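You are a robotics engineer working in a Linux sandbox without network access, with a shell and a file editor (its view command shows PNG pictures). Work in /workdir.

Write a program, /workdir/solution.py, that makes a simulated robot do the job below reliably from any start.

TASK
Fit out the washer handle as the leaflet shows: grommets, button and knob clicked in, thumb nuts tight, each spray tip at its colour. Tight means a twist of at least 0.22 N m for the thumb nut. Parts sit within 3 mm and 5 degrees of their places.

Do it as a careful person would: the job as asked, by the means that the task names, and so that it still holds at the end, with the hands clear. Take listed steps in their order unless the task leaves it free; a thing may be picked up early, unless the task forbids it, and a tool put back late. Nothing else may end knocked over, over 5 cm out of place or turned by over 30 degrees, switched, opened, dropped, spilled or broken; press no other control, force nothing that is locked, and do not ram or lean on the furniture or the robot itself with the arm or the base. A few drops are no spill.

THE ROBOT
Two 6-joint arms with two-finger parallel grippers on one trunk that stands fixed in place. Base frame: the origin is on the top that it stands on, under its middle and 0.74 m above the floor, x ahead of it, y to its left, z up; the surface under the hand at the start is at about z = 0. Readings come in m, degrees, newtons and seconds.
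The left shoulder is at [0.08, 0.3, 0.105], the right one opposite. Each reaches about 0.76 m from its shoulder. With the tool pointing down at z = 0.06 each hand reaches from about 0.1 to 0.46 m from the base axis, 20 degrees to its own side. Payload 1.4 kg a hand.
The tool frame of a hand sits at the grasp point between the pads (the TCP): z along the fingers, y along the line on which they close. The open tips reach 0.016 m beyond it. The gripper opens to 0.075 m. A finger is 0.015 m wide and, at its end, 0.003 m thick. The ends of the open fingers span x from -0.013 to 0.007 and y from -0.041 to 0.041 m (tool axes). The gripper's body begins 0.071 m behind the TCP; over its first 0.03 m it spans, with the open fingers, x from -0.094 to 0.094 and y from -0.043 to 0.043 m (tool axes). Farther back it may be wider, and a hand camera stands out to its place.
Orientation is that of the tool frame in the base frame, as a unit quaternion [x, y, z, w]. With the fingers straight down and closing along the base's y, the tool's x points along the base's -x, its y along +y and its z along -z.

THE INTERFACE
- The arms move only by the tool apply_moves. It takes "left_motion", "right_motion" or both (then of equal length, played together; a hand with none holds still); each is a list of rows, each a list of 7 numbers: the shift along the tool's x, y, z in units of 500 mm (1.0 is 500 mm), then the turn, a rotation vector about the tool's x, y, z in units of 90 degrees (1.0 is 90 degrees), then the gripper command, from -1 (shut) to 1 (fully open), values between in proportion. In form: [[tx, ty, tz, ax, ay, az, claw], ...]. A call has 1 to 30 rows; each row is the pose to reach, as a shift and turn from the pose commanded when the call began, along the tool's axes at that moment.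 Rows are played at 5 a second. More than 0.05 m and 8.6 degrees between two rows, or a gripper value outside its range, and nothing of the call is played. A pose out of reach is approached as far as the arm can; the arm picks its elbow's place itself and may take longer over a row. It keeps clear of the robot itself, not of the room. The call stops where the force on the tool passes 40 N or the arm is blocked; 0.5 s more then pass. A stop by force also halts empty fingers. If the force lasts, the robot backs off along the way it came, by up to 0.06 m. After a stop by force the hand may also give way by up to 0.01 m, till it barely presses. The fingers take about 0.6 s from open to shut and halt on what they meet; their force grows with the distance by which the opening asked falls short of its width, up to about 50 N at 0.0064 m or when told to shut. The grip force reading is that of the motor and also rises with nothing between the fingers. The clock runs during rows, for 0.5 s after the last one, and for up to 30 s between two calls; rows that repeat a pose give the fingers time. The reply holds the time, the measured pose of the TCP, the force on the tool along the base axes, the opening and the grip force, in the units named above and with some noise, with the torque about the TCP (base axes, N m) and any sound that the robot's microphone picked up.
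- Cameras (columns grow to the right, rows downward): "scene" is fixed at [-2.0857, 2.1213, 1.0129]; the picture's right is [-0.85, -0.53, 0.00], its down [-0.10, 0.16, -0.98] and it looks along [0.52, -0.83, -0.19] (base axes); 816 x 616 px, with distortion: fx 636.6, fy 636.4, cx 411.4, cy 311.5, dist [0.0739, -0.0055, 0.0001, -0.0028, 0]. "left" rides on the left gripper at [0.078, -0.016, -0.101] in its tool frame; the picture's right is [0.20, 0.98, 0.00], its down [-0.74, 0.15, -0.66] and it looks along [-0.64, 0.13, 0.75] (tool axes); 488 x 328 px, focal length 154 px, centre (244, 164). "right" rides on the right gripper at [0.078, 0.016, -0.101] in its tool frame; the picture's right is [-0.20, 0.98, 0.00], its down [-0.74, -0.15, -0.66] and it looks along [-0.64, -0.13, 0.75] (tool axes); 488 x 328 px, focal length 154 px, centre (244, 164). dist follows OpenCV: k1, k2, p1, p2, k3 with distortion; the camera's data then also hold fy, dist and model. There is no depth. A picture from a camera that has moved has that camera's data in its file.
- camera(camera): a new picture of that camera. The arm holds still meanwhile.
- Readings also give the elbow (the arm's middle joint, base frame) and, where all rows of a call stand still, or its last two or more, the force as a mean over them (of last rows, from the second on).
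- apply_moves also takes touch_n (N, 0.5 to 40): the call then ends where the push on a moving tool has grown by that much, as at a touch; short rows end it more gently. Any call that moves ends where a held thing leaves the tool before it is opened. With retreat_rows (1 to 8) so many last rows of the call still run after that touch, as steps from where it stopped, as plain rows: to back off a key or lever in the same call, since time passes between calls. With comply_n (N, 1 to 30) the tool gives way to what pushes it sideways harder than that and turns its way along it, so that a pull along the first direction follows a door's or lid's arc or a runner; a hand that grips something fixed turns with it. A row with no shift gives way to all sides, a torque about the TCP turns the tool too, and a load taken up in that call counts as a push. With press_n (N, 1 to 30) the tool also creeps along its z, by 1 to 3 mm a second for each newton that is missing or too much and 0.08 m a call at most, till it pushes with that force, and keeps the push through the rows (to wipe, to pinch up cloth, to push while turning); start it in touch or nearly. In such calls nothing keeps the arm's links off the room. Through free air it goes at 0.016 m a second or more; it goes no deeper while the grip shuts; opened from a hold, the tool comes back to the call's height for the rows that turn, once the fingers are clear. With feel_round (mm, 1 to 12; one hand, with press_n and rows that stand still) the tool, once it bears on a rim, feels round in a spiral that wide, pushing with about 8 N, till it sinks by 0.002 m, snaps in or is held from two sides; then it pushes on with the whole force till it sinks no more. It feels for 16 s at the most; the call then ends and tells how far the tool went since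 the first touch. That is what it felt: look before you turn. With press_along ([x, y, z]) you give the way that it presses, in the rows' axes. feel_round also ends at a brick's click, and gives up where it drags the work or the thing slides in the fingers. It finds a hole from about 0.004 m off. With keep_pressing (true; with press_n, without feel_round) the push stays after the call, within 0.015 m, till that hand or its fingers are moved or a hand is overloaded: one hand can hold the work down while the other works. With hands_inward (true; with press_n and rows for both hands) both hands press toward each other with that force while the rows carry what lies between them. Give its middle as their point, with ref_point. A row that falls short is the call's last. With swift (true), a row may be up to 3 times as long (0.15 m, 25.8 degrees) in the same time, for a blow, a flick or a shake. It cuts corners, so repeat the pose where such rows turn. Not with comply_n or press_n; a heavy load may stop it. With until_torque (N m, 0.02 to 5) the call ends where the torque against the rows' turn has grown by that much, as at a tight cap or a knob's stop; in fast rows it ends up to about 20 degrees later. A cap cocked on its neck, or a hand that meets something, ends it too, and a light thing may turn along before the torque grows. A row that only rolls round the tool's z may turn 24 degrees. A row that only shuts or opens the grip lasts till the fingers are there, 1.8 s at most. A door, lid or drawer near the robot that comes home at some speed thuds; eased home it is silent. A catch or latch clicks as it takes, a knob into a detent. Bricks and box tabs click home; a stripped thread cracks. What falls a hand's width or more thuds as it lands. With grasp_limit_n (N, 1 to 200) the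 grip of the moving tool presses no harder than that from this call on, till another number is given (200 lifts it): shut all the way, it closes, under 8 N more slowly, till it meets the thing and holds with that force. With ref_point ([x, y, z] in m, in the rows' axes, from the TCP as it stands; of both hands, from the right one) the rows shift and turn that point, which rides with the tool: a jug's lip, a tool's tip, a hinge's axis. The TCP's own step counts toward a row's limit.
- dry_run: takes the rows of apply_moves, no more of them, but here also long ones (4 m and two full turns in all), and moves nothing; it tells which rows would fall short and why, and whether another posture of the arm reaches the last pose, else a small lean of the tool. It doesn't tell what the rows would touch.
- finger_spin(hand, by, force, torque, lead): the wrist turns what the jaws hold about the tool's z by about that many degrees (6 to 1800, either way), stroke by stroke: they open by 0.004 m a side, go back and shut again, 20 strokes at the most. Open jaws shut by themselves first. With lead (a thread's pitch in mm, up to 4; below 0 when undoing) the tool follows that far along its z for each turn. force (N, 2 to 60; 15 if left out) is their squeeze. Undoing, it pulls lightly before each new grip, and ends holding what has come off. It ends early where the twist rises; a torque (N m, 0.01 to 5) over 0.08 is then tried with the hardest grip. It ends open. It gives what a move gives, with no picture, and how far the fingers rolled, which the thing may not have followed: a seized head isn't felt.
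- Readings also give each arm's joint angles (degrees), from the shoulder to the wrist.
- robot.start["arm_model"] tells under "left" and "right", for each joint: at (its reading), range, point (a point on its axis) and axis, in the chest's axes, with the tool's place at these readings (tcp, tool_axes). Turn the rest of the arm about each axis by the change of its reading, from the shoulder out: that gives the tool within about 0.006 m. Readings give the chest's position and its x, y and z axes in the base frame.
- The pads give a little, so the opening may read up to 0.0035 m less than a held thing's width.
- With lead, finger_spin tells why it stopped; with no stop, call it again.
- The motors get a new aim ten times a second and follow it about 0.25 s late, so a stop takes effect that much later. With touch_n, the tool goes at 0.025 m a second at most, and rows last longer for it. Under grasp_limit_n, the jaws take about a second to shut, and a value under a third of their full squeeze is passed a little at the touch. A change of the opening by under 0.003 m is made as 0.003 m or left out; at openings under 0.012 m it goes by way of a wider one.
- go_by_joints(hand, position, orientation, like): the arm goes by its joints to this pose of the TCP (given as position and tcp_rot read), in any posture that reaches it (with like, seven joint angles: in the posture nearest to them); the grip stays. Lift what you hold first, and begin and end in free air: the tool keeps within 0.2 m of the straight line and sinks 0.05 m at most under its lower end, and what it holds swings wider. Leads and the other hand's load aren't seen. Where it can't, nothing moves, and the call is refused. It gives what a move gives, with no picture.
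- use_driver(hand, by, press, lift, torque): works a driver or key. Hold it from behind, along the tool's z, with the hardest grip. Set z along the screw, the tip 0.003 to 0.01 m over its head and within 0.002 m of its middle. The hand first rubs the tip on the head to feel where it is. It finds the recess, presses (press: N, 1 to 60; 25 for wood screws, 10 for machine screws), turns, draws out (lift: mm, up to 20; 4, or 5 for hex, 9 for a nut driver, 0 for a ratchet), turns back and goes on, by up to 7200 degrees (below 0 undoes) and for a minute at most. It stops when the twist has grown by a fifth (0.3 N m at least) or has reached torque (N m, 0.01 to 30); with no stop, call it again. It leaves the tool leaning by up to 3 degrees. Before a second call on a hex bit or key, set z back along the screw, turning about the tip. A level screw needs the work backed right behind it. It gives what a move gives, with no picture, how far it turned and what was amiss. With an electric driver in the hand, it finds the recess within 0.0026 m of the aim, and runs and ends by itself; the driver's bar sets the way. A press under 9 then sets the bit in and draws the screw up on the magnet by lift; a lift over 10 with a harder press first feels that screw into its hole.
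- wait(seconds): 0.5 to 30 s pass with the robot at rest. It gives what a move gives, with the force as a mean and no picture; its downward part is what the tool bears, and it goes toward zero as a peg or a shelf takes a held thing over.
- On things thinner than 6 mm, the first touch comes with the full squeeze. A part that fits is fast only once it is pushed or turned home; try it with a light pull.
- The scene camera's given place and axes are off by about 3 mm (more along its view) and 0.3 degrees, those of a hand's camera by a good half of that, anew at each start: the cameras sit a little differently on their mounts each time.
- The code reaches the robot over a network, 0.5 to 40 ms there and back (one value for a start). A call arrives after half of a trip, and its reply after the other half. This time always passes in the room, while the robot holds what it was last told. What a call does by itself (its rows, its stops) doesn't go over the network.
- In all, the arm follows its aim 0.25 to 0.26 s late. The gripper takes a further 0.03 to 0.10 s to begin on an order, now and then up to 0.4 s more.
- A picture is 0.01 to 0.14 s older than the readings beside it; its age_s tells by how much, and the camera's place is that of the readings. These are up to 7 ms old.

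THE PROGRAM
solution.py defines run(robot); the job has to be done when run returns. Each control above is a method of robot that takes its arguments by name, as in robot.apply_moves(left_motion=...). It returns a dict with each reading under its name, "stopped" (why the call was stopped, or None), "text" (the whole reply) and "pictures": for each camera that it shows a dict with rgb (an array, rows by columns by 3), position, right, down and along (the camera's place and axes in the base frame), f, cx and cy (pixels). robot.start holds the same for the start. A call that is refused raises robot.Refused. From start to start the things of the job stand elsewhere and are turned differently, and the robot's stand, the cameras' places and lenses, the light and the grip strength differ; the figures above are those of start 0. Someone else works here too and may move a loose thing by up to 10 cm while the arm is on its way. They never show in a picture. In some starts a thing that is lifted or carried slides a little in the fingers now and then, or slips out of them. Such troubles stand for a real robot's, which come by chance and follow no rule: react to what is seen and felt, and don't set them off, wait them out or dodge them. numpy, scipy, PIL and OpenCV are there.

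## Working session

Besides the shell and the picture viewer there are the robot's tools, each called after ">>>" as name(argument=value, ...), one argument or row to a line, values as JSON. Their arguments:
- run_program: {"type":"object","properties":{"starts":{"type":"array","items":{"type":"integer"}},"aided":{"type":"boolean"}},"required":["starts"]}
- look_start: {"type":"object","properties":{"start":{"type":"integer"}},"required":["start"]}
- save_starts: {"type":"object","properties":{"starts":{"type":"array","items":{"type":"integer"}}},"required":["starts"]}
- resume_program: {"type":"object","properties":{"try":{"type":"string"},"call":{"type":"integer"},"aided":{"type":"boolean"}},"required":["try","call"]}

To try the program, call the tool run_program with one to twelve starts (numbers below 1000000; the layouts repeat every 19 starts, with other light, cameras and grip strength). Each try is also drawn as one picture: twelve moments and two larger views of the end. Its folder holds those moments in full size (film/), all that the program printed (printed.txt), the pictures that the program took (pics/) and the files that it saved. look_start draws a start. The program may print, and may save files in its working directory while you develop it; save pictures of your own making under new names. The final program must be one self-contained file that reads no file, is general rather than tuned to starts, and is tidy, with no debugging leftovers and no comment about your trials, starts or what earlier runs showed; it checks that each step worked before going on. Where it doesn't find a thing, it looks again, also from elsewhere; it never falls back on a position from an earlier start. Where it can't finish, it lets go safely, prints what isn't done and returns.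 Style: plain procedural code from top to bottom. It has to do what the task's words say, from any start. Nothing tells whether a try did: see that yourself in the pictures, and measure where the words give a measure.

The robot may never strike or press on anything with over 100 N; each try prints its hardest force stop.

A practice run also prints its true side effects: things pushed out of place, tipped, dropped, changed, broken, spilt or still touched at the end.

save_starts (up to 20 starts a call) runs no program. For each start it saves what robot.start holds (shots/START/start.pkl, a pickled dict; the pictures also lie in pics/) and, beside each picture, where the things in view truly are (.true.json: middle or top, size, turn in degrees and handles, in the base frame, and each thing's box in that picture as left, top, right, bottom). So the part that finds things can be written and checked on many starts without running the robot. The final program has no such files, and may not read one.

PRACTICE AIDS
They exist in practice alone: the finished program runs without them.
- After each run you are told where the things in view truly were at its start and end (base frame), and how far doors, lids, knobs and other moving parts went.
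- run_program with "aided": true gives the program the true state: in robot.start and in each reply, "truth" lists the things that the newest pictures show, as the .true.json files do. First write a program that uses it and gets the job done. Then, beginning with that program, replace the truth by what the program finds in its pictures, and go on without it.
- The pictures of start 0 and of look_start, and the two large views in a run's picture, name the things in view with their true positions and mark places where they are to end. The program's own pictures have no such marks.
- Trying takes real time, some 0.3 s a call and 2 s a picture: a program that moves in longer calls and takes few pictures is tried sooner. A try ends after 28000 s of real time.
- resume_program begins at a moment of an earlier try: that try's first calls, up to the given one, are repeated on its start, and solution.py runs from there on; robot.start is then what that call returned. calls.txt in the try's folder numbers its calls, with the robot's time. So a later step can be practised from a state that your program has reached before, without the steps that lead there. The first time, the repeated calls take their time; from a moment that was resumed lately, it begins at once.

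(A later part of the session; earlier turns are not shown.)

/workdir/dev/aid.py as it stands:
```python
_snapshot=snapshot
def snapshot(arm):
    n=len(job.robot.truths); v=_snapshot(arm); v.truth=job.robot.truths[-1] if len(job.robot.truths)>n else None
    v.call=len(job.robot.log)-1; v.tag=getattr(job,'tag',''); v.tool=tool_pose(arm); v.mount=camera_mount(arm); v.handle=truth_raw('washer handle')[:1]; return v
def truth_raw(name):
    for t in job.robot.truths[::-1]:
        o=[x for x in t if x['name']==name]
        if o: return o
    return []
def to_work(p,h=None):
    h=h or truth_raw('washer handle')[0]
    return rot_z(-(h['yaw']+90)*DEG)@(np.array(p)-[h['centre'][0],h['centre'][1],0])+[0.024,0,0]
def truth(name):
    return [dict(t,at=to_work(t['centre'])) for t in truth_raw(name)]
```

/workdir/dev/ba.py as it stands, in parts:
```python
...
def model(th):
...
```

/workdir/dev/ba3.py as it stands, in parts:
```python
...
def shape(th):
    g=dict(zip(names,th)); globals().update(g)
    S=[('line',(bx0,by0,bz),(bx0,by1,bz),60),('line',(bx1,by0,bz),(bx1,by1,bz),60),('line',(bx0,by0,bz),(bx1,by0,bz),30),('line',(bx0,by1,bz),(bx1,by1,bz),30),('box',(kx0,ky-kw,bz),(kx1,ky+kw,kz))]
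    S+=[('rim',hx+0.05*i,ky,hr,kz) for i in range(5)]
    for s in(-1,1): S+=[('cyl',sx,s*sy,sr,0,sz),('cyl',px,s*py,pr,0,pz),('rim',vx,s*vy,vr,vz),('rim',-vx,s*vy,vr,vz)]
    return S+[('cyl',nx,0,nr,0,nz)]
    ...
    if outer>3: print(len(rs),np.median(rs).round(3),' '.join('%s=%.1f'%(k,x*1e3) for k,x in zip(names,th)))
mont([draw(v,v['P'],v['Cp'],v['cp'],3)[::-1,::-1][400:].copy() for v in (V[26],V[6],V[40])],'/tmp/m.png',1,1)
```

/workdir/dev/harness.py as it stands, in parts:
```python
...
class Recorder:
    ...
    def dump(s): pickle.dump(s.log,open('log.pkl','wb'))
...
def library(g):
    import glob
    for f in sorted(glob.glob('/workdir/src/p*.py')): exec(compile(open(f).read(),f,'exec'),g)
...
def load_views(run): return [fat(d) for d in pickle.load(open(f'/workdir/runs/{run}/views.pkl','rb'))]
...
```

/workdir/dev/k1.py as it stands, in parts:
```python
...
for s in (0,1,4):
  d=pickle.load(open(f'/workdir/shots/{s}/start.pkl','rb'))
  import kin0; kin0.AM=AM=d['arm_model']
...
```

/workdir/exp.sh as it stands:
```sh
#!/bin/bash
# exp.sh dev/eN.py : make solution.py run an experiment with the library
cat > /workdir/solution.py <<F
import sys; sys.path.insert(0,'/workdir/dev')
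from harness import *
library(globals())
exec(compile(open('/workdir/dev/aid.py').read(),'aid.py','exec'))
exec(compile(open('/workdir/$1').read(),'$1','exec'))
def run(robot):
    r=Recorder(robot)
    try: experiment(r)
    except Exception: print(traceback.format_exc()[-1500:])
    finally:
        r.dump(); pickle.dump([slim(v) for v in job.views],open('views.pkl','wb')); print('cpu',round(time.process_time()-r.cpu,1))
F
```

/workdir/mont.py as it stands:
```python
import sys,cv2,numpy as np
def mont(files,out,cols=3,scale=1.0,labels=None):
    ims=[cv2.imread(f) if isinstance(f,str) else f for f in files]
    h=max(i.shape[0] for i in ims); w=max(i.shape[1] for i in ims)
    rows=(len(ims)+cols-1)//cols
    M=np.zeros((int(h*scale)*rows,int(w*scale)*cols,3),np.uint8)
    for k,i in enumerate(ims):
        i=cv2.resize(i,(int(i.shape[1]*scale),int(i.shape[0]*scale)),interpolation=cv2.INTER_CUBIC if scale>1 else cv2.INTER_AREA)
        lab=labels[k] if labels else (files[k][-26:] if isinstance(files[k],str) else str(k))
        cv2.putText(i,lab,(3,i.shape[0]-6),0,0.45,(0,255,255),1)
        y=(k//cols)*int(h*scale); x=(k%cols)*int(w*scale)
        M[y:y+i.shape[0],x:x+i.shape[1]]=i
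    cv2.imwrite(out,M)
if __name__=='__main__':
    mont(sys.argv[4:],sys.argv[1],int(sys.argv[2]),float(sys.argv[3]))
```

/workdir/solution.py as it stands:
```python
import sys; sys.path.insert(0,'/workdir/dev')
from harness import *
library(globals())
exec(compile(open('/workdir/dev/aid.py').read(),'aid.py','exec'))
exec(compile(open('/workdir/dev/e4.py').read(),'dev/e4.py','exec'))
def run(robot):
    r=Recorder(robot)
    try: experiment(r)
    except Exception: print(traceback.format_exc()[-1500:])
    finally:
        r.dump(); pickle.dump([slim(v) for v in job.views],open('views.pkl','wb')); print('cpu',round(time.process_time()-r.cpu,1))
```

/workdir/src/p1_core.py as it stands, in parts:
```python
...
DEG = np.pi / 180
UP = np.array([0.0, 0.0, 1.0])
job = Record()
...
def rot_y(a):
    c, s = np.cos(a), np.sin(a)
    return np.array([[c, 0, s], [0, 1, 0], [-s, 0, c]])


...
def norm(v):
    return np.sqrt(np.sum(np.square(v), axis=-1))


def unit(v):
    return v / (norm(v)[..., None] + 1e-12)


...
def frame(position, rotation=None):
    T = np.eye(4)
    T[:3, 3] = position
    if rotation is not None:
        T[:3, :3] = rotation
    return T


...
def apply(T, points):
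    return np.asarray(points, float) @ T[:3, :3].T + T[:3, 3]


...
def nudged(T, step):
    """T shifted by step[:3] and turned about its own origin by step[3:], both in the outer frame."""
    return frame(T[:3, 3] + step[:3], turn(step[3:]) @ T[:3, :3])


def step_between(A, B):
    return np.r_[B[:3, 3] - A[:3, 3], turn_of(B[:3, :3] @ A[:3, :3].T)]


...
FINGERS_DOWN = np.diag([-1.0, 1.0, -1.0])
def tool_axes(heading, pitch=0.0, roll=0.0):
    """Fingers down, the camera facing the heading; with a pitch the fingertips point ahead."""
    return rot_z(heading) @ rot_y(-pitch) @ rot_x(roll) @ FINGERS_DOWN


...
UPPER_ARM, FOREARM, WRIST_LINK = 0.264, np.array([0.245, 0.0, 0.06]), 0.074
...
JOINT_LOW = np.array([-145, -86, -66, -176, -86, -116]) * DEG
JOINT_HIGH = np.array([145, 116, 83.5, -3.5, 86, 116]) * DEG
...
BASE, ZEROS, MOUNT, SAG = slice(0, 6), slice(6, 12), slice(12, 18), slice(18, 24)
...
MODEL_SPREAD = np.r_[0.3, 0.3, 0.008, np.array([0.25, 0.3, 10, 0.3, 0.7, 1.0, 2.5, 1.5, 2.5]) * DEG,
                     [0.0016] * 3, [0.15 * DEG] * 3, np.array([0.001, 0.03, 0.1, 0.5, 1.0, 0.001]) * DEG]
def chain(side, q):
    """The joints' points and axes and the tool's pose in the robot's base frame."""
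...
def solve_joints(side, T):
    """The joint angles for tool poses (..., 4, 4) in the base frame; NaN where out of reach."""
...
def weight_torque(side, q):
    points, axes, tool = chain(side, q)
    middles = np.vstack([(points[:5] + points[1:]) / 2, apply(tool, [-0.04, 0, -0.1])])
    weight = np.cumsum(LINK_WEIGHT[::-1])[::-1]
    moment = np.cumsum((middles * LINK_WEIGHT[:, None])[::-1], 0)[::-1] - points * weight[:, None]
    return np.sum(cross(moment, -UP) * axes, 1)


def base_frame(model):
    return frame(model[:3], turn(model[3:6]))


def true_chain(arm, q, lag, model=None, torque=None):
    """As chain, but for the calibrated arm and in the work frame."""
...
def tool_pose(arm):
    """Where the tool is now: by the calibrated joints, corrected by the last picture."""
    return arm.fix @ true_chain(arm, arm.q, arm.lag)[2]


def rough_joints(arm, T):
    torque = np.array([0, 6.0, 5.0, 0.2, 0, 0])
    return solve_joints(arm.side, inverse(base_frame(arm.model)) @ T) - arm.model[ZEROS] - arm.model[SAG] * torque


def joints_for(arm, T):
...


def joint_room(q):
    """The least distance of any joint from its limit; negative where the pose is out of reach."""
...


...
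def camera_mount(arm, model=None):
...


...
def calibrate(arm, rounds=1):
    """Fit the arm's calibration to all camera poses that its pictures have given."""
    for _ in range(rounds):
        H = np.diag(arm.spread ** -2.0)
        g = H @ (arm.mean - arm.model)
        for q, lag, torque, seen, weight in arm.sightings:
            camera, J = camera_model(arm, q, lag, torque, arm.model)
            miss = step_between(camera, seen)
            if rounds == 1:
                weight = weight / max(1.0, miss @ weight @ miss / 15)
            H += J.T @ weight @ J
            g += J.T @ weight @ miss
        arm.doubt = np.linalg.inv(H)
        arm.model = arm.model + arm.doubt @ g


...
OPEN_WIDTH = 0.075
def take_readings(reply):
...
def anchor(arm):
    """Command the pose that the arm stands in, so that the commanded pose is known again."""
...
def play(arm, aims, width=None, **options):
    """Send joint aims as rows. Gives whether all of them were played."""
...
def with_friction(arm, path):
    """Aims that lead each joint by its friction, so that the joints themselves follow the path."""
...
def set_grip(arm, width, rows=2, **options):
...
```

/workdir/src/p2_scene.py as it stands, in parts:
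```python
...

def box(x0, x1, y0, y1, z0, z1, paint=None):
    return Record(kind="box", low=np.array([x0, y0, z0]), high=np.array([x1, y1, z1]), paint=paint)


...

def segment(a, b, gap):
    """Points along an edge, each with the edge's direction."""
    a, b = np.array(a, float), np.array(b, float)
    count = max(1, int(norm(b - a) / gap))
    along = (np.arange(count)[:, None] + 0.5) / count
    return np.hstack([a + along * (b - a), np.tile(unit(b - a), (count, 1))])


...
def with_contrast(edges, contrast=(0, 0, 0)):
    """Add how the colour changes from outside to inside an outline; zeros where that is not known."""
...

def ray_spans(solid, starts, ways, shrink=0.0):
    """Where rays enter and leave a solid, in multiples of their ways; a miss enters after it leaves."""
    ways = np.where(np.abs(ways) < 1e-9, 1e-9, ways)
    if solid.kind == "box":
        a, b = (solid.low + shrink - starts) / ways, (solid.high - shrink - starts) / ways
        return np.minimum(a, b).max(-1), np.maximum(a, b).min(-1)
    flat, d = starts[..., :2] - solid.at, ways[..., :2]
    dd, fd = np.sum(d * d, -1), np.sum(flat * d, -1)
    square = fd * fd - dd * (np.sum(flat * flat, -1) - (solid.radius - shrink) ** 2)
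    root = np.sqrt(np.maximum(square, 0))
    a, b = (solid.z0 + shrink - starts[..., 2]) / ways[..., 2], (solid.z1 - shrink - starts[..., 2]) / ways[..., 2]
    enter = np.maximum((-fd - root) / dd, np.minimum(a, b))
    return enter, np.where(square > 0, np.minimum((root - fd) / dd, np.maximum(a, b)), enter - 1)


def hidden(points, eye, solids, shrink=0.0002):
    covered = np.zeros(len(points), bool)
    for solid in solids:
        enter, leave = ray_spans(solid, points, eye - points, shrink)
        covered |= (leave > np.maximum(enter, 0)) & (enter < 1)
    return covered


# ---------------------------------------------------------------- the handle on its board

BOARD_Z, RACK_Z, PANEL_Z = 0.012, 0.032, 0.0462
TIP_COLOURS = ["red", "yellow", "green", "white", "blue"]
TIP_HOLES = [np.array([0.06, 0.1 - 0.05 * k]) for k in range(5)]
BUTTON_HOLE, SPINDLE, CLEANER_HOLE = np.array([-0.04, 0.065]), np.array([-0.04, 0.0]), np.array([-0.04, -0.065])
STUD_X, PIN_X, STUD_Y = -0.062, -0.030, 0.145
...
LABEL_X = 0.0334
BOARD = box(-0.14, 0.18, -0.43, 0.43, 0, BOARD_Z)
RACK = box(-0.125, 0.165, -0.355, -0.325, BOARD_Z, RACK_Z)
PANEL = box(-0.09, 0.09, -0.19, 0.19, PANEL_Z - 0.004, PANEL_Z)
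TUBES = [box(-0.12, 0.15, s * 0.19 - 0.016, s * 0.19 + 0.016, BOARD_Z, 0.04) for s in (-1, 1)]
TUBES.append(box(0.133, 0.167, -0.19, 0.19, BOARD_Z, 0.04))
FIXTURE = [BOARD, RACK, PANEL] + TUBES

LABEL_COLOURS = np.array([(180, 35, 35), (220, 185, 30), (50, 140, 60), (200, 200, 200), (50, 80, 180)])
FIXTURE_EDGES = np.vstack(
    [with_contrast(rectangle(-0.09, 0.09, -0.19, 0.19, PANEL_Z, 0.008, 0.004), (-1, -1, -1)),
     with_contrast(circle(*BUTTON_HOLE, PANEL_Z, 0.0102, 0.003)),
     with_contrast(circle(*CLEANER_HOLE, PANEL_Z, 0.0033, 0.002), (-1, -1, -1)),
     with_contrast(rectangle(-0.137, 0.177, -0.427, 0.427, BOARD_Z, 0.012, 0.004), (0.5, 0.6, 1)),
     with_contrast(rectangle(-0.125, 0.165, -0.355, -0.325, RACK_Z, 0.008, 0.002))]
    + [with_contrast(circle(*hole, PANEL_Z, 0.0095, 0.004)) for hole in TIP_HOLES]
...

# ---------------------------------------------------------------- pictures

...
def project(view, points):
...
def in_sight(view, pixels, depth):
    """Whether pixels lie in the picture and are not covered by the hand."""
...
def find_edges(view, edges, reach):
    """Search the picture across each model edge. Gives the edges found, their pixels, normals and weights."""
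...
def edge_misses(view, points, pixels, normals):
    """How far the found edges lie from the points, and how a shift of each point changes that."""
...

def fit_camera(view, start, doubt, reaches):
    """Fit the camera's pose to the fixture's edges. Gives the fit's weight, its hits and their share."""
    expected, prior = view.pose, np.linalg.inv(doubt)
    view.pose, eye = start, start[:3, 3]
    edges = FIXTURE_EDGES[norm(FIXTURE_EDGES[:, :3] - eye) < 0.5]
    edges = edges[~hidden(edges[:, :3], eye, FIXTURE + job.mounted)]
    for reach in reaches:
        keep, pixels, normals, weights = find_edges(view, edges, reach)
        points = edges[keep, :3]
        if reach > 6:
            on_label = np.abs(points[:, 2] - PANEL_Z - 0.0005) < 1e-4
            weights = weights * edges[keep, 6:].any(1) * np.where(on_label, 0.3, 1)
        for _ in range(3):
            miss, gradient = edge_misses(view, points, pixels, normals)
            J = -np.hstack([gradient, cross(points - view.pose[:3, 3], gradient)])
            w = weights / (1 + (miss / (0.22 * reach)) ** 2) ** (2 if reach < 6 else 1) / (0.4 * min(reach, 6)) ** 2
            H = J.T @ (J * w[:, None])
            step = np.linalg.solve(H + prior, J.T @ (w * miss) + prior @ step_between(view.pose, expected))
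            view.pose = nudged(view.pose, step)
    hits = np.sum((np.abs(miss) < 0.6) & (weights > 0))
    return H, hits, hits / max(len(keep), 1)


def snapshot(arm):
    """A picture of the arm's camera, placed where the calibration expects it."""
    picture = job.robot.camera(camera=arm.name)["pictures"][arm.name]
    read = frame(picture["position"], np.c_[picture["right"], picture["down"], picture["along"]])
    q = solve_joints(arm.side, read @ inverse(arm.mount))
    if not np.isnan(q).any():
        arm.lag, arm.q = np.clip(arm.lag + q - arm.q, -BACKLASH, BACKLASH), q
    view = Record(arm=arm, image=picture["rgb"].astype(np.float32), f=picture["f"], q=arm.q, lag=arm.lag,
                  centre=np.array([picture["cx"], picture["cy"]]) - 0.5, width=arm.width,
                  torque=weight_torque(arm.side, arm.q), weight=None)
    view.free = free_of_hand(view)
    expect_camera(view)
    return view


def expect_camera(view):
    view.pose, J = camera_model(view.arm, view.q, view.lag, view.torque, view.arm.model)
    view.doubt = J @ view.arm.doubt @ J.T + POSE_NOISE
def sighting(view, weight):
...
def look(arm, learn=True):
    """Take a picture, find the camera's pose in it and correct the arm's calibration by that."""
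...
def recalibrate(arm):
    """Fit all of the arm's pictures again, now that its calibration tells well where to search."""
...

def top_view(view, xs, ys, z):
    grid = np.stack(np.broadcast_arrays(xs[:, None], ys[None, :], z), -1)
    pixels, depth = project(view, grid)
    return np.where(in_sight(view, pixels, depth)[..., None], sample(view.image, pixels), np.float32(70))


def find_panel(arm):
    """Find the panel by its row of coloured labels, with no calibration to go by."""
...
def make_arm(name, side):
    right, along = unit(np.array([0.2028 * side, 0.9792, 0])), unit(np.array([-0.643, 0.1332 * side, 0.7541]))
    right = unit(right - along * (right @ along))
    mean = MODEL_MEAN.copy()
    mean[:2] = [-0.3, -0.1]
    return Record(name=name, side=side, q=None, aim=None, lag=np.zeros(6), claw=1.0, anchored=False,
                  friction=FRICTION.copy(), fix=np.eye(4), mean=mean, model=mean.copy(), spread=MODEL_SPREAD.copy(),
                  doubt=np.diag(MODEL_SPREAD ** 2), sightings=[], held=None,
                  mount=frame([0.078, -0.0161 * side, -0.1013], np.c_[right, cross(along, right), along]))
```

```bash
cd /workdir
python - <<'E'
s=open('src/p2_scene.py').read()
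a=s.index('def box('); b=s.index('def segment')
s=s[:a]+'''def box(x0, x1, y0, y1, z0, z1, paint=None, pose=None):
    return Record(kind="box", low=np.array([x0, y0, z0]), high=np.array([x1, y1, z1]), paint=paint, pose=pose)


def drum(radius, z0, z1, paint=None, x=0.0, y=0.0, bore=0.0, pose=None):
    return Record(kind="drum", low=np.array([x - radius, y - radius, z0]), high=np.array([x + radius, y + radius, z1]),
                  at=np.array([x, y]), radius=radius, bore=bore, paint=paint, pose=pose)


def placed(solids, T):
    return [Record(**{**vars(solid), "pose": T if solid.pose is None else T @ solid.pose}) for solid in solids]


def distance_to(solid, points):
    """How far points lie outside a solid; negative inside it."""
    if solid.pose is not None:
        points = (points - solid.pose[:3, 3]) @ solid.pose[:3, :3]
    out = np.maximum(solid.low - points, points - solid.high)
    if solid.kind == "drum":
        out = np.stack([norm(points[..., :2] - solid.at) - solid.radius, out[..., 2]], -1)
    return norm(np.maximum(out, 0)) + np.minimum(out.max(-1), 0)


'''+s[b:]
a=s.index('def ray_spans'); b=s.index('def hidden')
s=s[:a]+'''def ray_spans(solid, starts, ways, shrink=0.0):
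    """Where rays enter and leave a solid, in multiples of their ways; a miss enters after it leaves."""
    if solid.pose is not None:
        starts, ways = (starts - solid.pose[:3, 3]) @ solid.pose[:3, :3], ways @ solid.pose[:3, :3]
    ways = ways + 1e-12
    axes = slice(0, 3) if solid.kind == "box" else slice(2, 3)
    a = (solid.low[axes] + shrink - starts[..., axes]) / ways[..., axes]
    b = (solid.high[axes] - shrink - starts[..., axes]) / ways[..., axes]
    enter, leave = np.minimum(a, b).max(-1), np.maximum(a, b).min(-1)
    if solid.kind == "box":
        return enter, leave
    x, y, dx, dy = starts[..., 0] - solid.at[0], starts[..., 1] - solid.at[1], ways[..., 0], ways[..., 1]
    dd, along, off = dx * dx + dy * dy, x * dx + y * dy, x * x + y * y
    square = along * along - dd * (off - (solid.radius - shrink) ** 2)
    root = np.sqrt(np.maximum(square, 0))
    enter = np.maximum((-along - root) / dd, enter)
    leave = np.where(square > 0, np.minimum((root - along) / dd, leave), enter - 1)
    if solid.bore:
        root = np.sqrt(np.maximum(along * along - dd * (off - (solid.bore + shrink) ** 2), 0))
        inner, outer = (-along - root) / dd, (root - along) / dd
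        enter, leave = (np.where((enter > inner) & (enter < outer), outer, enter),
                        np.where((leave > inner) & (leave < outer), inner, leave))
    return enter, leave


'''+s[b:]
a=s.index('def fit_camera'); b=s.index('def snapshot')
s=s[:a]+'''def fit_camera(view, start, doubt, reaches, edges=None):
    """Fit the camera's pose to the fixture's edges. Gives the fit's weight, its hits and their share."""
    expected, prior = view.pose, np.linalg.inv(doubt)
    view.pose, eye = start, start[:3, 3]
    if edges is None:
        edges = FIXTURE_EDGES[norm(FIXTURE_EDGES[:, :3] - eye) < 0.5]
        edges = edges[~hidden(edges[:, :3], eye, FIXTURE + view.covers)]
'''+s[s.index('    for reach in reaches:\n        keep, pixels, normals, weights = find_edges(view, edges, reach)'):]
s=s.replace("""torque=weight_torque(arm.side, arm.q), weight=None)
    view.free = free_of_hand(view)
""","""torque=weight_torque(arm.side, arm.q), covers=[], free=free_of_hand(arm, arm.width))
""")
s=s.replace("""    expect_camera(view)
    return view
""","""    expect_camera(view)
    for part in job.parts:
        if part.pose is not None:
            view.covers += placed(part.kind.solids, tool_pose(arm) @ arm.grip if part is arm.held else part.pose)
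    return view
""",1)
s=s.replace('''def top_view(''','''def sight_fingers(view):
    """Learn from the open fingers' outline how the camera sits on the hand."""
    arm = view.arm
    own = Record(image=view.image, f=view.f, centre=view.centre, free=np.ones_like(view.free), pose=camera_mount(arm))
    edges = finger_edges(arm.side, view.width)
    weight, _, share = fit_camera(own, own.pose, np.diag(MODEL_SPREAD[MOUNT] ** 2), (4, 3, 2, 1.5), edges)
    if share > 0.75:
        arm.finger_sightings.append((step_between(arm.mount, own.pose), weight / 12))


def top_view(''')
s=s.replace("sightings=[], held=None,","sightings=[], finger_sightings=[], held=None, grip=None,")
open('src/p2_scene.py','w').write(s)
s=open('src/p1_core.py').read()
s=s.replace("""        for q, lag, torque, seen, weight in arm.sightings:""","""        for seen, weight in arm.finger_sightings:
            H[MOUNT, MOUNT] += weight
            g[MOUNT] += weight @ (seen - arm.model[MOUNT])
        for q, lag, torque, seen, weight in arm.sightings:""")
open('src/p1_core.py','w').write(s)
E
cat > src/p3_start.py <<'E'
# ---------------------------------------------------------------- the hand's shape and the room round it

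# A finger from its tip up: height in the tool frame, its far edge and its thickness.
FINGER = np.array([(0.016, -0.006, 0.003), (0.011, -0.011, 0.0036), (0.004, -0.017, 0.0048), (-0.004, -0.022, 0.006),
                   (-0.013, -0.028, 0.0075), (-0.026, -0.042, 0.013), (-0.04, -0.06, 0.019), (-0.05, -0.098, 0.024),
                   (-0.07, -0.098, 0.024)])
FINGER_NEAR, FINGER_END = 0.0075, 0.016
FINGER_OUTLINES = [(-1, [(0.0075, 0.0135, -0.0287), (0.0075, 0.0077, -0.0138), (0.0075, 0.0036, 0.0112)]),
                   (-1, [(0.0075, 0.0030, 0.0127), (0.0075, 0.0007, 0.0131)]),
                   (-1, [(0.0031, 0, 0.0154), (-0.0103, 0, 0.0115), (-0.0163, 0, 0.0046), (-0.0246, 0, -0.0121)]),
                   (1, [(-0.0178, 0, 0.0022), (-0.0064, 0, 0.0141), (0.0009, 0, 0.0165)]),
                   (1, [(0.0075, -0.0008, 0.0126), (0.0075, 0.0018, 0.0138)]),
                   (1, [(0.0075, 0.0033, 0.0109), (0.0075, 0.0059, -0.0112), (0.0075, 0.0106, -0.0232)])]


def finger_edges(side, width):
    edges = []
    for sign, outline in FINGER_OUTLINES:
        points = ((np.array(outline) + [0, width / 2, 0]) * [1, sign * side, 1])[::side]
        edges += [segment(a, b, 0.003 if len(outline) > 2 else 0.0007) for a, b in zip(points, points[1:])]
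    return with_contrast(np.vstack(edges), (-1, -1, -1))


def free_of_hand(arm, width):
    """Which pixels of the hand's camera look past the hand."""
    camera = Record(pose=camera_mount(arm), f=job.focal, centre=(np.array(job.picture_size[::-1]) - 1) / 2)
    pieces = [list(itertools.product((-0.094, 0.008), (-0.05, 0.05), (-0.066, -0.1))),
              list(itertools.product((-0.075, -0.012), (-0.034, 0.034), (-0.1, -0.13))),
              list(itertools.product((-0.098, 0.008), (-0.025, 0.025), (-0.056, -0.07)))]
    for sign, k in itertools.product((-1, 1), range(len(FINGER) - 1)):
        pieces.append([(x, sign * (width / 2 + y), z) for z, far, thick in FINGER[k:k + 2]
                       for x in (far, FINGER_NEAR) for y in (0, thick)])
    hand = np.zeros(job.picture_size, np.uint8)
    for piece in pieces:
        cv2.fillConvexPoly(hand, cv2.convexHull(np.rint(project(camera, np.array(piece))[0]).astype(np.int32)), 1)
    hand[:1] = hand[-1:] = hand[:, :1] = hand[:, -1:] = 1
    return cv2.dilate(hand, np.ones((5, 5), np.uint8)) == 0


def hand_balls(side, width):
    """Balls (x, y, z, radius) that cover the hand, in the tool frame."""
    balls = []
    for sign, (z, far, thick) in itertools.product((-1, 1), FINGER):
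        for x in np.linspace(far, FINGER_NEAR, 2 + int((FINGER_NEAR - far) / (0.006 + thick))):
            balls += [(x, sign * (width / 2 + y), z, 0) for y in (0, thick)]
    balls += [(x, y, -0.078, 0.016) for x in (-0.08, -0.044, -0.008) for y in (-0.03, 0, 0.03)]
    balls += [(-0.044, 0, z, 0.036) for z in (-0.11, -0.14, -0.17, -0.2)]
    return np.array(balls + [(0.088, -0.018 * side, -0.11, 0.018), (0.04, -0.01 * side, -0.115, 0.01)])


def surroundings(arm, without=None):
    """The solids that an arm has to keep clear of."""
    other = job.right if arm is job.left else job.left
    solids = [BENCH] + FIXTURE + POSTS + BACKDROP + job.unexplored
    solids += placed([drum(0.05, 0, 0.1, x=0.06, y=0.3 * arm.side), drum(0.08, 0, 0.45, x=0.06, y=0.3 * other.side),
                      drum(0.07, 0, 0.05), drum(0.04, 0, 0.9)], base_frame(arm.model))
    for part in job.parts:
        if part.pose is not None and part is not without and part is not arm.held:
            solids += placed(part.kind.solids, part.pose)
    return solids


def gap_of(balls, radii, solids, limit=0.05):
    """The least distance, up to a limit, from each row of balls to any of the solids."""
    gaps = np.full(balls.shape[:-1], limit)
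    low, high = balls - (radii + limit)[..., None], balls + (radii + limit)[..., None]
    for solid in solids:
        corners = np.array(list(itertools.product(*zip(solid.low, solid.high))))
        corners = corners if solid.pose is None else apply(solid.pose, corners)
        a, b = corners.min(0), corners.max(0)
        near = (low[..., 2] < b[2]) & (low[..., 1] < b[1]) & (high[..., 1] > a[1])
        near &= (low[..., 0] < b[0]) & (high[..., 0] > a[0])
        if near.any():
            gaps[near] = np.minimum(gaps[near], distance_to(solid, balls[near]) - np.broadcast_to(radii, near.shape)[near])
    return gaps.min(-1)


def spread_over(poses, points):
    return np.einsum("nij,pj->npi", poses[:, :3, :3], points[:, :3]) + poses[:, None, :3, 3]


def room(arm, poses, width, solids, load=None, limit=0.03):
    """The room that the hand, its load and the arm's links have in each of the tool poses."""
    hand = hand_balls(arm.side, width)
    if load is not None:
        hand = np.vstack([hand, np.c_[load, np.zeros(len(load))]])
    q = np.nan_to_num(rough_joints(arm, poses))
    outward, base = np.c_[np.cos(q[:, 0]), np.sin(q[:, 0]), 0 * q[:, 0]], base_frame(arm.model)
    shoulder = apply(base, [0.06, 0.3 * arm.side, 0.105] + 0.02 * outward)
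    elbow = shoulder + UPPER_ARM * (np.sin(q[:, 1:2]) * outward @ base[:3, :3].T + np.cos(q[:, 1:2]) * UP)
    balls, upper = spread_over(poses, hand), unit(elbow - shoulder)[:, None]
    forearm = elbow[:, None] + np.linspace(0, 0.9, 7)[:, None] * (balls[:, len(hand_balls(1, 0)) - 3] - elbow)[:, None]
    along = np.clip(np.sum((balls - shoulder[:, None]) * upper, -1), 0, UPPER_ARM)
    own = (norm(balls - shoulder[:, None] - along[..., None] * upper) - hand[:, 3]).min(1) - 0.035
    gaps = gap_of(np.hstack([balls, forearm]), np.r_[hand[:, 3], [0.035] * 7], solids, limit)
    return np.minimum(gaps, own)


def load_of(arm):
    return None if arm.held is None else apply(arm.grip, arm.held.kind.skin)


# ---------------------------------------------------------------- going from place to place


def raised(q, rise, draw=0.0):
    """Joint angles with the wrist higher and drawn in, the tool leaning only where it has to."""
    x, _, z = rot_y(q[1]) @ [0, 0, UPPER_ARM] + rot_y(q[1] + q[2]) @ FOREARM + [-draw, 0, rise]
    a, b = UPPER_ARM, norm(FOREARM)
    x = min(x, np.sqrt(max(max(a + b - 0.012, np.hypot(x + draw, z - rise)) ** 2 - z * z, 0.01)))
    d = min(np.hypot(x, z), a + b - 1e-4)
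    q1 = np.arctan2(x, z) - np.arccos((a * a + d * d - b * b) / (2 * a * d))
    q2 = np.pi - np.arccos((a * a + b * b - d * d) / (2 * a * b)) - np.arctan2(FOREARM[0], FOREARM[2])
    return np.clip([q[0], q1, q2, q[1] + q[2] + q[3] - q1 - q2, q[4], q[5]], JOINT_LOW, JOINT_HIGH)


def poses_of(arm, path):
    return np.array([arm.fix @ true_chain(arm, q, 0.0)[2] for q in path])


def joint_line(arm, a, b):
    step = step_between(*poses_of(arm, [a, b]))
    count = int(max(norm(step[:3]) / 0.04, np.abs(b - a).max() / (7 * DEG), norm(step[3:]) / (7 * DEG))) + 1
    return [a + (b - a) * (k + 1) / count for k in range(count)]


def lifting(q, rise):
    return [raised(q, h) for h in (0.008, 0.018, 0.032, 0.055, 0.085, 0.12) if h < rise - 0.005] + [raised(q, rise)]


def travel(arm, goal, width=None, margin=0.02):
    """Go to a pose over whatever stands in the way: straight up, across and straight down."""
    if not arm.anchored:
        anchor(arm)
    end = joints_for(arm, goal)
    if joint_room(end) < -2 * DEG:
        return False
    end, solids, best = np.clip(end, JOINT_LOW, JOINT_HIGH), surroundings(arm), (-1.0, None)
    heights = [tool_pose(arm)[2, 3], goal[2, 3]]
    widest = arm.width if width is None else max(width, arm.width)
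    for draw, height in itertools.product((0, 0.08), (0.0, 0.07, 0.09, 0.11, 0.13, 0.15, 0.18, 0.22)):
        up = [arm.q] + lifting(arm.q, max(height - heights[0], 0))
        down = lifting(end, max(height - heights[1], 0))[::-1] + [end]
        middle = raised((up[-1] + down[0]) / 2, 0, draw)
        across = [up[-1]] + joint_line(arm, up[-1], middle) + joint_line(arm, middle, down[0])
        gap = room(arm, poses_of(arm, across), widest, solids, load_of(arm)).min()
        if gap > best[0] + 0.002:
            best = gap, up[1:], across[1:] + down[1:]
        if gap >= margin:
            break
    if best[0] < 0.004:
        return False
    aims, count = with_friction(arm, best[1] + best[2]), len(best[1])
    if width is not None and count > 1:
        return play(arm, aims[:count]) and play(arm, aims[count:] + aims[-1:], width)
    return play(arm, aims + aims[-1:], width)


def park(arm):
    """Draw an arm back over its own side, where it is in nobody's way."""
    if not arm.parked:
        arm.parked = travel(arm, base_frame(arm.model) @ frame([0.24, 0.5 * arm.side, 0.17],
                                                               tool_axes(25 * DEG * arm.side, 12 * DEG)))


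def use(arm):
    park(job.right if arm is job.left else job.left)
    arm.parked = False


# ---------------------------------------------------------------- choosing where to look from


def view_poses(arm, targets, count, ranges):
    """Random reachable tool poses from which the camera has one of the targets in sight."""
    random, base = job.random, base_frame(arm.model)
    aims = targets[random.integers(len(targets), size=count)]
    bearing = aims - apply(base, [0.06, 0.3 * arm.side, 0])
    bearing = np.arctan2(bearing[:, 1], bearing[:, 0])
    angles = np.c_[bearing, random.uniform([-25, -20, -110], [25, 40, 110], (count, 3)) * DEG]
    axes = (Rotation.from_euler("ZY", angles[:, [0, 2]] * [1, -1]) * Rotation.from_euler("XZ", angles[:, [1, 3]] * [0.6, 1]))
    poses = np.tile(np.eye(4), (count, 1, 1))
    poses[:, :3, :3] = axes.as_matrix() @ FINGERS_DOWN
    rays = unit(np.c_[random.uniform([-0.9, -0.8], [0.9, -0.1], (count, 2)), np.ones(count)])
    sights = apply(arm.mount, rays * random.uniform(*ranges, (count, 1)))
    poses[:, :3, 3] = aims - np.einsum("nij,nj->ni", poses[:, :3, :3], sights)
    return poses[joint_room(rough_joints(arm, poses)) > 4 * DEG]


def sharpness(cameras, free, targets):
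    """Pixels per millimetre with which each camera sees each target; zero where it doesn't."""
    local = np.einsum("nji,ntj->nti", cameras[:, :3, :3], targets - cameras[:, None, :3, 3])
    depth = np.maximum(local[..., 2], 1e-3)
    pixels = local[..., :2] / depth[..., None] * job.focal + np.array(job.picture_size[::-1]) / 2
    roomy = Record(free=cv2.erode(free.astype(np.uint8), np.ones((25, 25), np.uint8)) > 0)
    return in_sight(roomy, pixels, depth) * job.focal / 1000 / np.sqrt(depth * norm(local))


def best_view(arms, targets, merit, ranges=(0.15, 0.3), count=1200):
    """The arm and the tool pose whose view of the targets has the most merit."""
    best = (0.0, None, None)
    for arm in arms:
        poses = view_poses(arm, targets, count, ranges)
        cameras = poses @ arm.mount
        quality = sharpness(cameras, free_of_hand(arm, arm.width), targets)
        solids, order = surroundings(arm), np.argsort(-merit(arm, poses, quality))
        for k in range(0, len(order), 40):
            batch = order[k:k + 40]
            clear = batch[room(arm, poses[batch], OPEN_WIDTH, solids, load_of(arm)) > 0.022][:8]
            for n in clear:
                quality[n, hidden(targets, cameras[n, :3, 3], FIXTURE)] = 0
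            if len(clear):
                values = merit(arm, poses[clear], quality[clear]) * (1.0 if not arm.parked else 0.85)
                if values.max() > best[0]:
                    best = values.max(), arm, poses[clear[values.argmax()]]
                break
    return best


def look_from(arm, pose):
    use(arm)
    return look(arm) if travel(arm, pose) else None


# ---------------------------------------------------------------- getting ready


def go_unsighted(arm, position, axes):
    """Move high over the bench by the readings alone."""
    q = solve_joints(arm.side, frame(position, axes))
    if joint_room(q) > 0:
        play(arm, [raised(arm.q, max(0.15 - chain(arm.side, arm.q)[2][2, 3], 0)), q, q], 0.0)


def find_bearings(arm):
    """Find the panel with this arm's camera and calibrate the arm on it."""
    labels = np.array([[LABEL_X, y, PANEL_Z] for _, y in TIP_HOLES] + [[-0.09, y, PANEL_Z] for y in (-0.15, 0, 0.15)])
    other = job.right if arm is job.left else job.left
    for attempt in range(6):
        if other.sightings:
            arm.mean[:5] = arm.model[:5] = other.model[:5]
            _, _, pose = best_view([arm], labels, lambda a, poses, seen: np.minimum(seen, 0.7).sum(1), (0.22, 0.35))
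            use(arm)
            if pose is None or not travel(arm, pose, 0.0):
                continue
        else:
            x, y, heading = [(0.28, 0.15, -15), (0.24, 0.25, -10), (0.24, 0.05, -25)][attempt % 3]
            go_unsighted(arm, [x - 0.04 * (attempt // 3), y * arm.side, 0.15], tool_axes(heading * DEG * arm.side, 3 * DEG))
        if find_panel(arm):
            break
    else:
        return False
    set_grip(arm, OPEN_WIDTH)

    def novelty(arm, poses, seen):
        apart = norm(rough_joints(arm, poses)[:, None] - np.array([sighting[0] for sighting in arm.sightings])).min(1)
        return np.minimum(seen, 0.9).sum(1) * np.minimum(apart / (0.5 + 0.25 * len(arm.sightings)), 1)

    for _ in range(4):
        _, _, pose = best_view([arm], labels, novelty)
        view = pose is not None and look_from(arm, pose)
        if view:
            sight_fingers(view)
    recalibrate(arm)
    return True


def begin(robot):
    picture = robot.start["pictures"]["left"]
    job.robot, job.random, job.focal = robot, np.random.default_rng(0), picture["f"]
    job.picture_size, job.views, job.parts = picture["rgb"].shape[:2], [], []
    job.unexplored = [box(-0.3, 0.3, -0.6, 0.6, 0, 0.095)]
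    job.left, job.right = job.arms = make_arm("left", 1), make_arm("right", -1)
    take_readings(robot.start)
    for arm in job.arms:
        anchor(arm)
        go_unsighted(arm, [0.24, 0.5 * arm.side, 0.17], tool_axes(25 * DEG * arm.side, 12 * DEG))
    job.right.parked = True
    return find_bearings(job.left) and find_bearings(job.right)


def survey(spots, need=1.3):
    """Look until every spot has been seen well enough. Gives the views."""
    lack, views = np.full(len(spots), need), []
    for _ in range(14):
        def merit(arm, poses, seen):
            return np.minimum(np.minimum(seen, 0.8) * (seen > 0.4), lack).sum(1)

        gain, arm, pose = best_view(job.arms, spots[lack > 0.2], lambda a, p, s: merit(a, p, s), (0.2, 0.32))
    return views
E
python - <<'E'
s=open('/workdir/src/p3_start.py').read()
a=s.index('def survey(')
s=s[:a]+'''def survey(spots, need=1.3):
    """Look until every spot has been seen well enough. Gives the views."""
    lack, views = np.full(len(spots), need), []
    for _ in range(14):
        wanted = lack > 0.25
        if not wanted.any():
            break
        gain, arm, pose = best_view(job.arms, spots[wanted], lambda arm, poses, seen: np.minimum(
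            np.minimum(seen, 0.8) * (seen > 0.42), lack[wanted]).sum(1), (0.2, 0.32))
        if gain < 0.012 * len(spots):
            break
        view = look_from(arm, pose)
        if view:
            if arm.width > 0.07 and len(arm.finger_sightings) < 8:
                sight_fingers(view)
            seen = sharpness(view.pose[None], view.free, spots)[0] * ~hidden(spots, view.pose[:3, 3], FIXTURE)
            lack -= np.minimum(seen, 0.8) * (seen > 0.42)
            views.append(view)
    return views


def spots_in(xs, ys):
    """A grid of places just over the bench, the board and the panel."""
    spots = np.array([(x, y, 0.0) for x in np.arange(*xs, 0.03) for y in np.arange(*ys, 0.03)])
    spots[:, 2] = floor_under(spots) + 0.01
    return spots[gap_of(spots[:, None], np.zeros(1), BACKDROP) > 0]


def floor_under(points):
    """The height of the bench or the fixture under each point."""
    height = np.zeros(points.shape[:-1])
    for solid in FIXTURE:
        over = np.all((points[..., :2] > solid.low[:2]) & (points[..., :2] < solid.high[:2]), -1)
        height = np.where(over, np.maximum(height, solid.high[2]), height)
    return height
'''
open('/workdir/src/p3_start.py','w').write(s)
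s=open('/workdir/src/p2_scene.py').read()
s=s.replace("FIXTURE = [BOARD, RACK, PANEL] + TUBES\n","""FIXTURE = [BOARD, RACK, PANEL] + TUBES
BENCH = box(-1, 1, -2, 2, -0.2, 0)
POSTS = [drum(radius, PANEL_Z, PANEL_Z + height, x=x, y=y) for radius, height, x, y in
         [(0.004, 0.021, STUD_X, STUD_Y), (0.004, 0.021, STUD_X, -STUD_Y), (0.004, 0.009, PIN_X, STUD_Y),
          (0.004, 0.009, PIN_X, -STUD_Y), (0.003, 0.011, *SPINDLE)]]
# The leaflet and the washing behind the board.
BACKDROP = [box(0, 0.2, -0.22, 0.22, -0.1, 0.33, pose=frame([0.198, 0, 0], rot_y(36 * DEG))),
            box(0.205, 0.42, -0.51, -0.25, 0, 0.07), box(0.24, 0.42, -0.51, -0.25, 0, 0.145)]
""").replace("claw=1.0, anchored=False,","claw=1.0, anchored=False, parked=False,")
open('/workdir/src/p2_scene.py','w').write(s)
E
cd dev; cat > t1.py <<'E'
from harness import *
library(globals())
job.focal=154.5; job.picture_size=(328,488)
V=load_views('010_start3'); ims=[]
for v in (V[14],V[16],V[18],V[19]):
    arm=make_arm(v.name,v.arm.side); arm.model[MOUNT]=step_between(arm.mount,v.mount)
    im=(255*(v.image/255)**0.6); m=free_of_hand(arm,v.width); im[~m,0]+=50; ims.append(up(np.clip(im,0,255))[:230,70:420].copy())
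mont(ims,'/tmp/m.png',4,1.15)
R=[];W=[]
for s in range(19):
    st=pickle.load(open(f'/workdir/shots/{s}/start.pkl','rb'))
    for n,sd in(('left',1),('right',-1)):
        arm=make_arm(n,sd); v=Record(arm=arm,image=st['pictures'][n]['rgb'].astype('f4'),f=154.5,centre=np.array([243.5,163.5]),free=np.ones((328,488),bool),width=0.075)
        sight_fingers(v)
        if arm.finger_sightings:
            R.append(arm.finger_sightings[0][0]*[1e3,1e3*sd,1e3,57*sd,57,57*sd])
            own=Record(**{**vars(v),'pose':nudged(arm.mount,arm.finger_sightings[0][0])}); E=finger_edges(sd,0.075); k,p,nn,w=find_edges(own,E,1.5)
            if sd==1: W.append(np.where(w>0,edge_misses(own,E[k,:3],p,nn)[0],np.nan))
R=np.array(R); print(len(R),R.mean(0),R.std(0)); print(np.nanmedian(W,0).round(1))
E
python t1.py
```

```text
0 nan nan
nan/workdir/dev/t1.py:19: RuntimeWarning: Mean of empty slice.
  R=np.array(R); print(len(R),R.mean(0),R.std(0)); print(np.nanmedian(W,0).round(1))
numpy/_core/_methods.py:144: RuntimeWarning: invalid value encountered in scalar divide
  ret = ret.dtype.type(ret / rcount)
numpy/_core/_methods.py:222: RuntimeWarning: Degrees of freedom <= 0 for slice
  ret = _var(a, axis=axis, dtype=dtype, out=out, ddof=ddof,
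numpy/_core/_methods.py:180: RuntimeWarning: invalid value encountered in divide
  arrmean = um.true_divide(arrmean, div, out=arrmean,
numpy/_core/_methods.py:214: RuntimeWarning: invalid value encountered in scalar divide
  ret = ret.dtype.type(ret / rcount)
numpy/lib/_nanfunctions_impl.py:1214: RuntimeWarning: Mean of empty slice
  return np.nanmean(a, axis, out=out, keepdims=keepdims)
```

View /tmp/m.png

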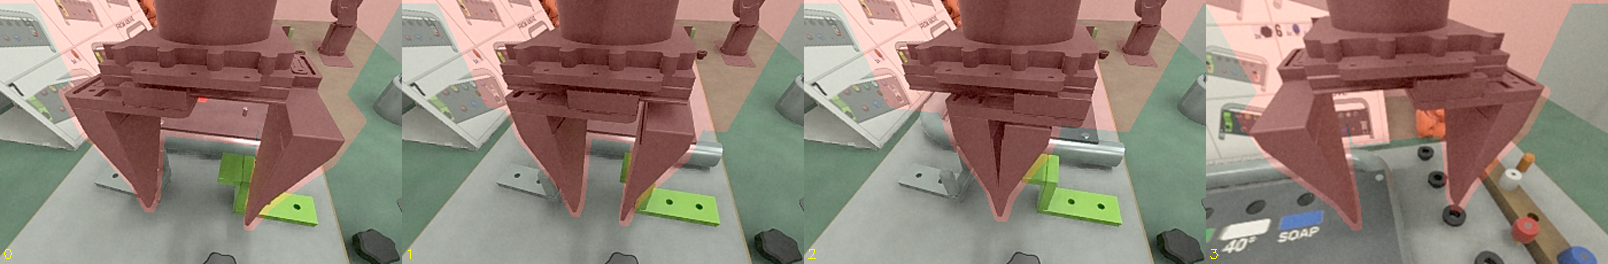

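```bash
cd /workdir; sed -i 's/\[1, sign \* side, 1\])\[::side\]/[1, sign * side, 1])[::-side]/' src/p3_start.py; cd dev; python t1.py 2>&1 | tail -5
```

```text
20 [ 0.3273 -0.1629  0.6142 -0.0025  0.0136  0.0037] [0.958  0.8599 0.6378 0.0178 0.0131 0.0197]
[ 0.8  0.8  0.8  0.7  0.7  0.7  0.6  0.5  0.1  0.   0.  -0.1 -0.1 -0.1 -0.3  0.2  0.2  0.1  0.3  0.3  0.2  0.4  0.4  0.4  0.6  0.3 -0.1 -0.1  0.1  0.1 -0.1  0.   0.2  0.2  0.2  0.3  0.1 -0.  -0.1
 -0.1 -0.1 -0.1  0.  -0.  -0.1  0.   0.2  0.4  0.5  0.6  0.8]
```

```bash
cd /workdir; python - <<'E'
s=open('src/p3_start.py').read()
s=s.replace("(0.0075, 0.0135, -0.0287), (0.0075, 0.0077, -0.0138)","(0.0075, 0.0129, -0.0287), (0.0075, 0.0072, -0.0138)").replace("(0.0075, 0.0106, -0.0232)","(0.0075, 0.0101, -0.0232)")
s=s.replace("+ [0, width / 2, 0])","+ [-0.0002, width / 2, -0.0005])")
open('src/p3_start.py','w').write(s)
E
cat >> dev/aid.py <<'E'
PART_NAMES=('spray tip','hose hook','gun holder','tip cleaner','grommet','thumb nut','stop button','soap knob')
def all_truth():
    out=[]
    for T in job.robot.truths[::-1]:
        for t in T:
            if t['name'] in PART_NAMES and not any(o['name']==t['name'] and norm(np.array(o['centre'])-t['centre'])<0.008 for o in out): out.append(dict(t,at=to_work(t['centre'])))
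    return out
E
cat > dev/e5.py <<'E'
def experiment(robot):
    ok=begin(robot); n0=len(job.views)
    if not ok: print('NO BEARINGS'); return
    job.tag='survey'
    survey(spots_in((-0.22,0.24),(-0.5,-0.19))); n1=len(job.views); survey(spots_in((-0.22,0.24),(0.2,0.52)))
    T=all_truth(); print(len(T),'parts; views',n0,n1,len(job.views),'unfit',sum(not v.fitted for v in job.views),round(job.reply['clock']))
    pickle.dump(T,open('truth.pkl','wb'))
    job.unexplored=[]
    for t in T: job.parts.append(Record(pose=frame(t['at']*[1,1,0]),kind=Record(solids=[drum(max(t['size'])/2+0.004,t['foot_top_z'][0],t['foot_top_z'][1])])))
    job.tag='close'
    for t in sorted(T,key=lambda t:t['at'][1]):
        ways=[]; odd=t['tilt']>12
        for k in range(4 if odd else 2 if t['name'] not in('spray tip','grommet') else 1):
            def merit(arm,poses,seen):
                d=unit((poses@arm.mount)[:,:3,3]-t['at'])
                return np.minimum(seen[:,0],2.2)*np.prod([np.minimum(norm(d-w),1) for w in ways+[UP]],0)
            g,arm,pose=best_view([job.left if t['at'][1]>0 else job.right],t['at'][None],merit,(0.07,0.2))
            if pose is None: print('no view',t['name']); continue
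            v=look_from(arm,pose)
            if v: v.target=t; ways.append(unit(v.pose[:3,3]-t['at']))
            else: print('no travel',t['name'],job.reply['stopped'])
    print('unfit',sum(not v.fitted for v in job.views),len(job.views))
E
./exp.sh dev/e5.py
```

```text
(no output)
```

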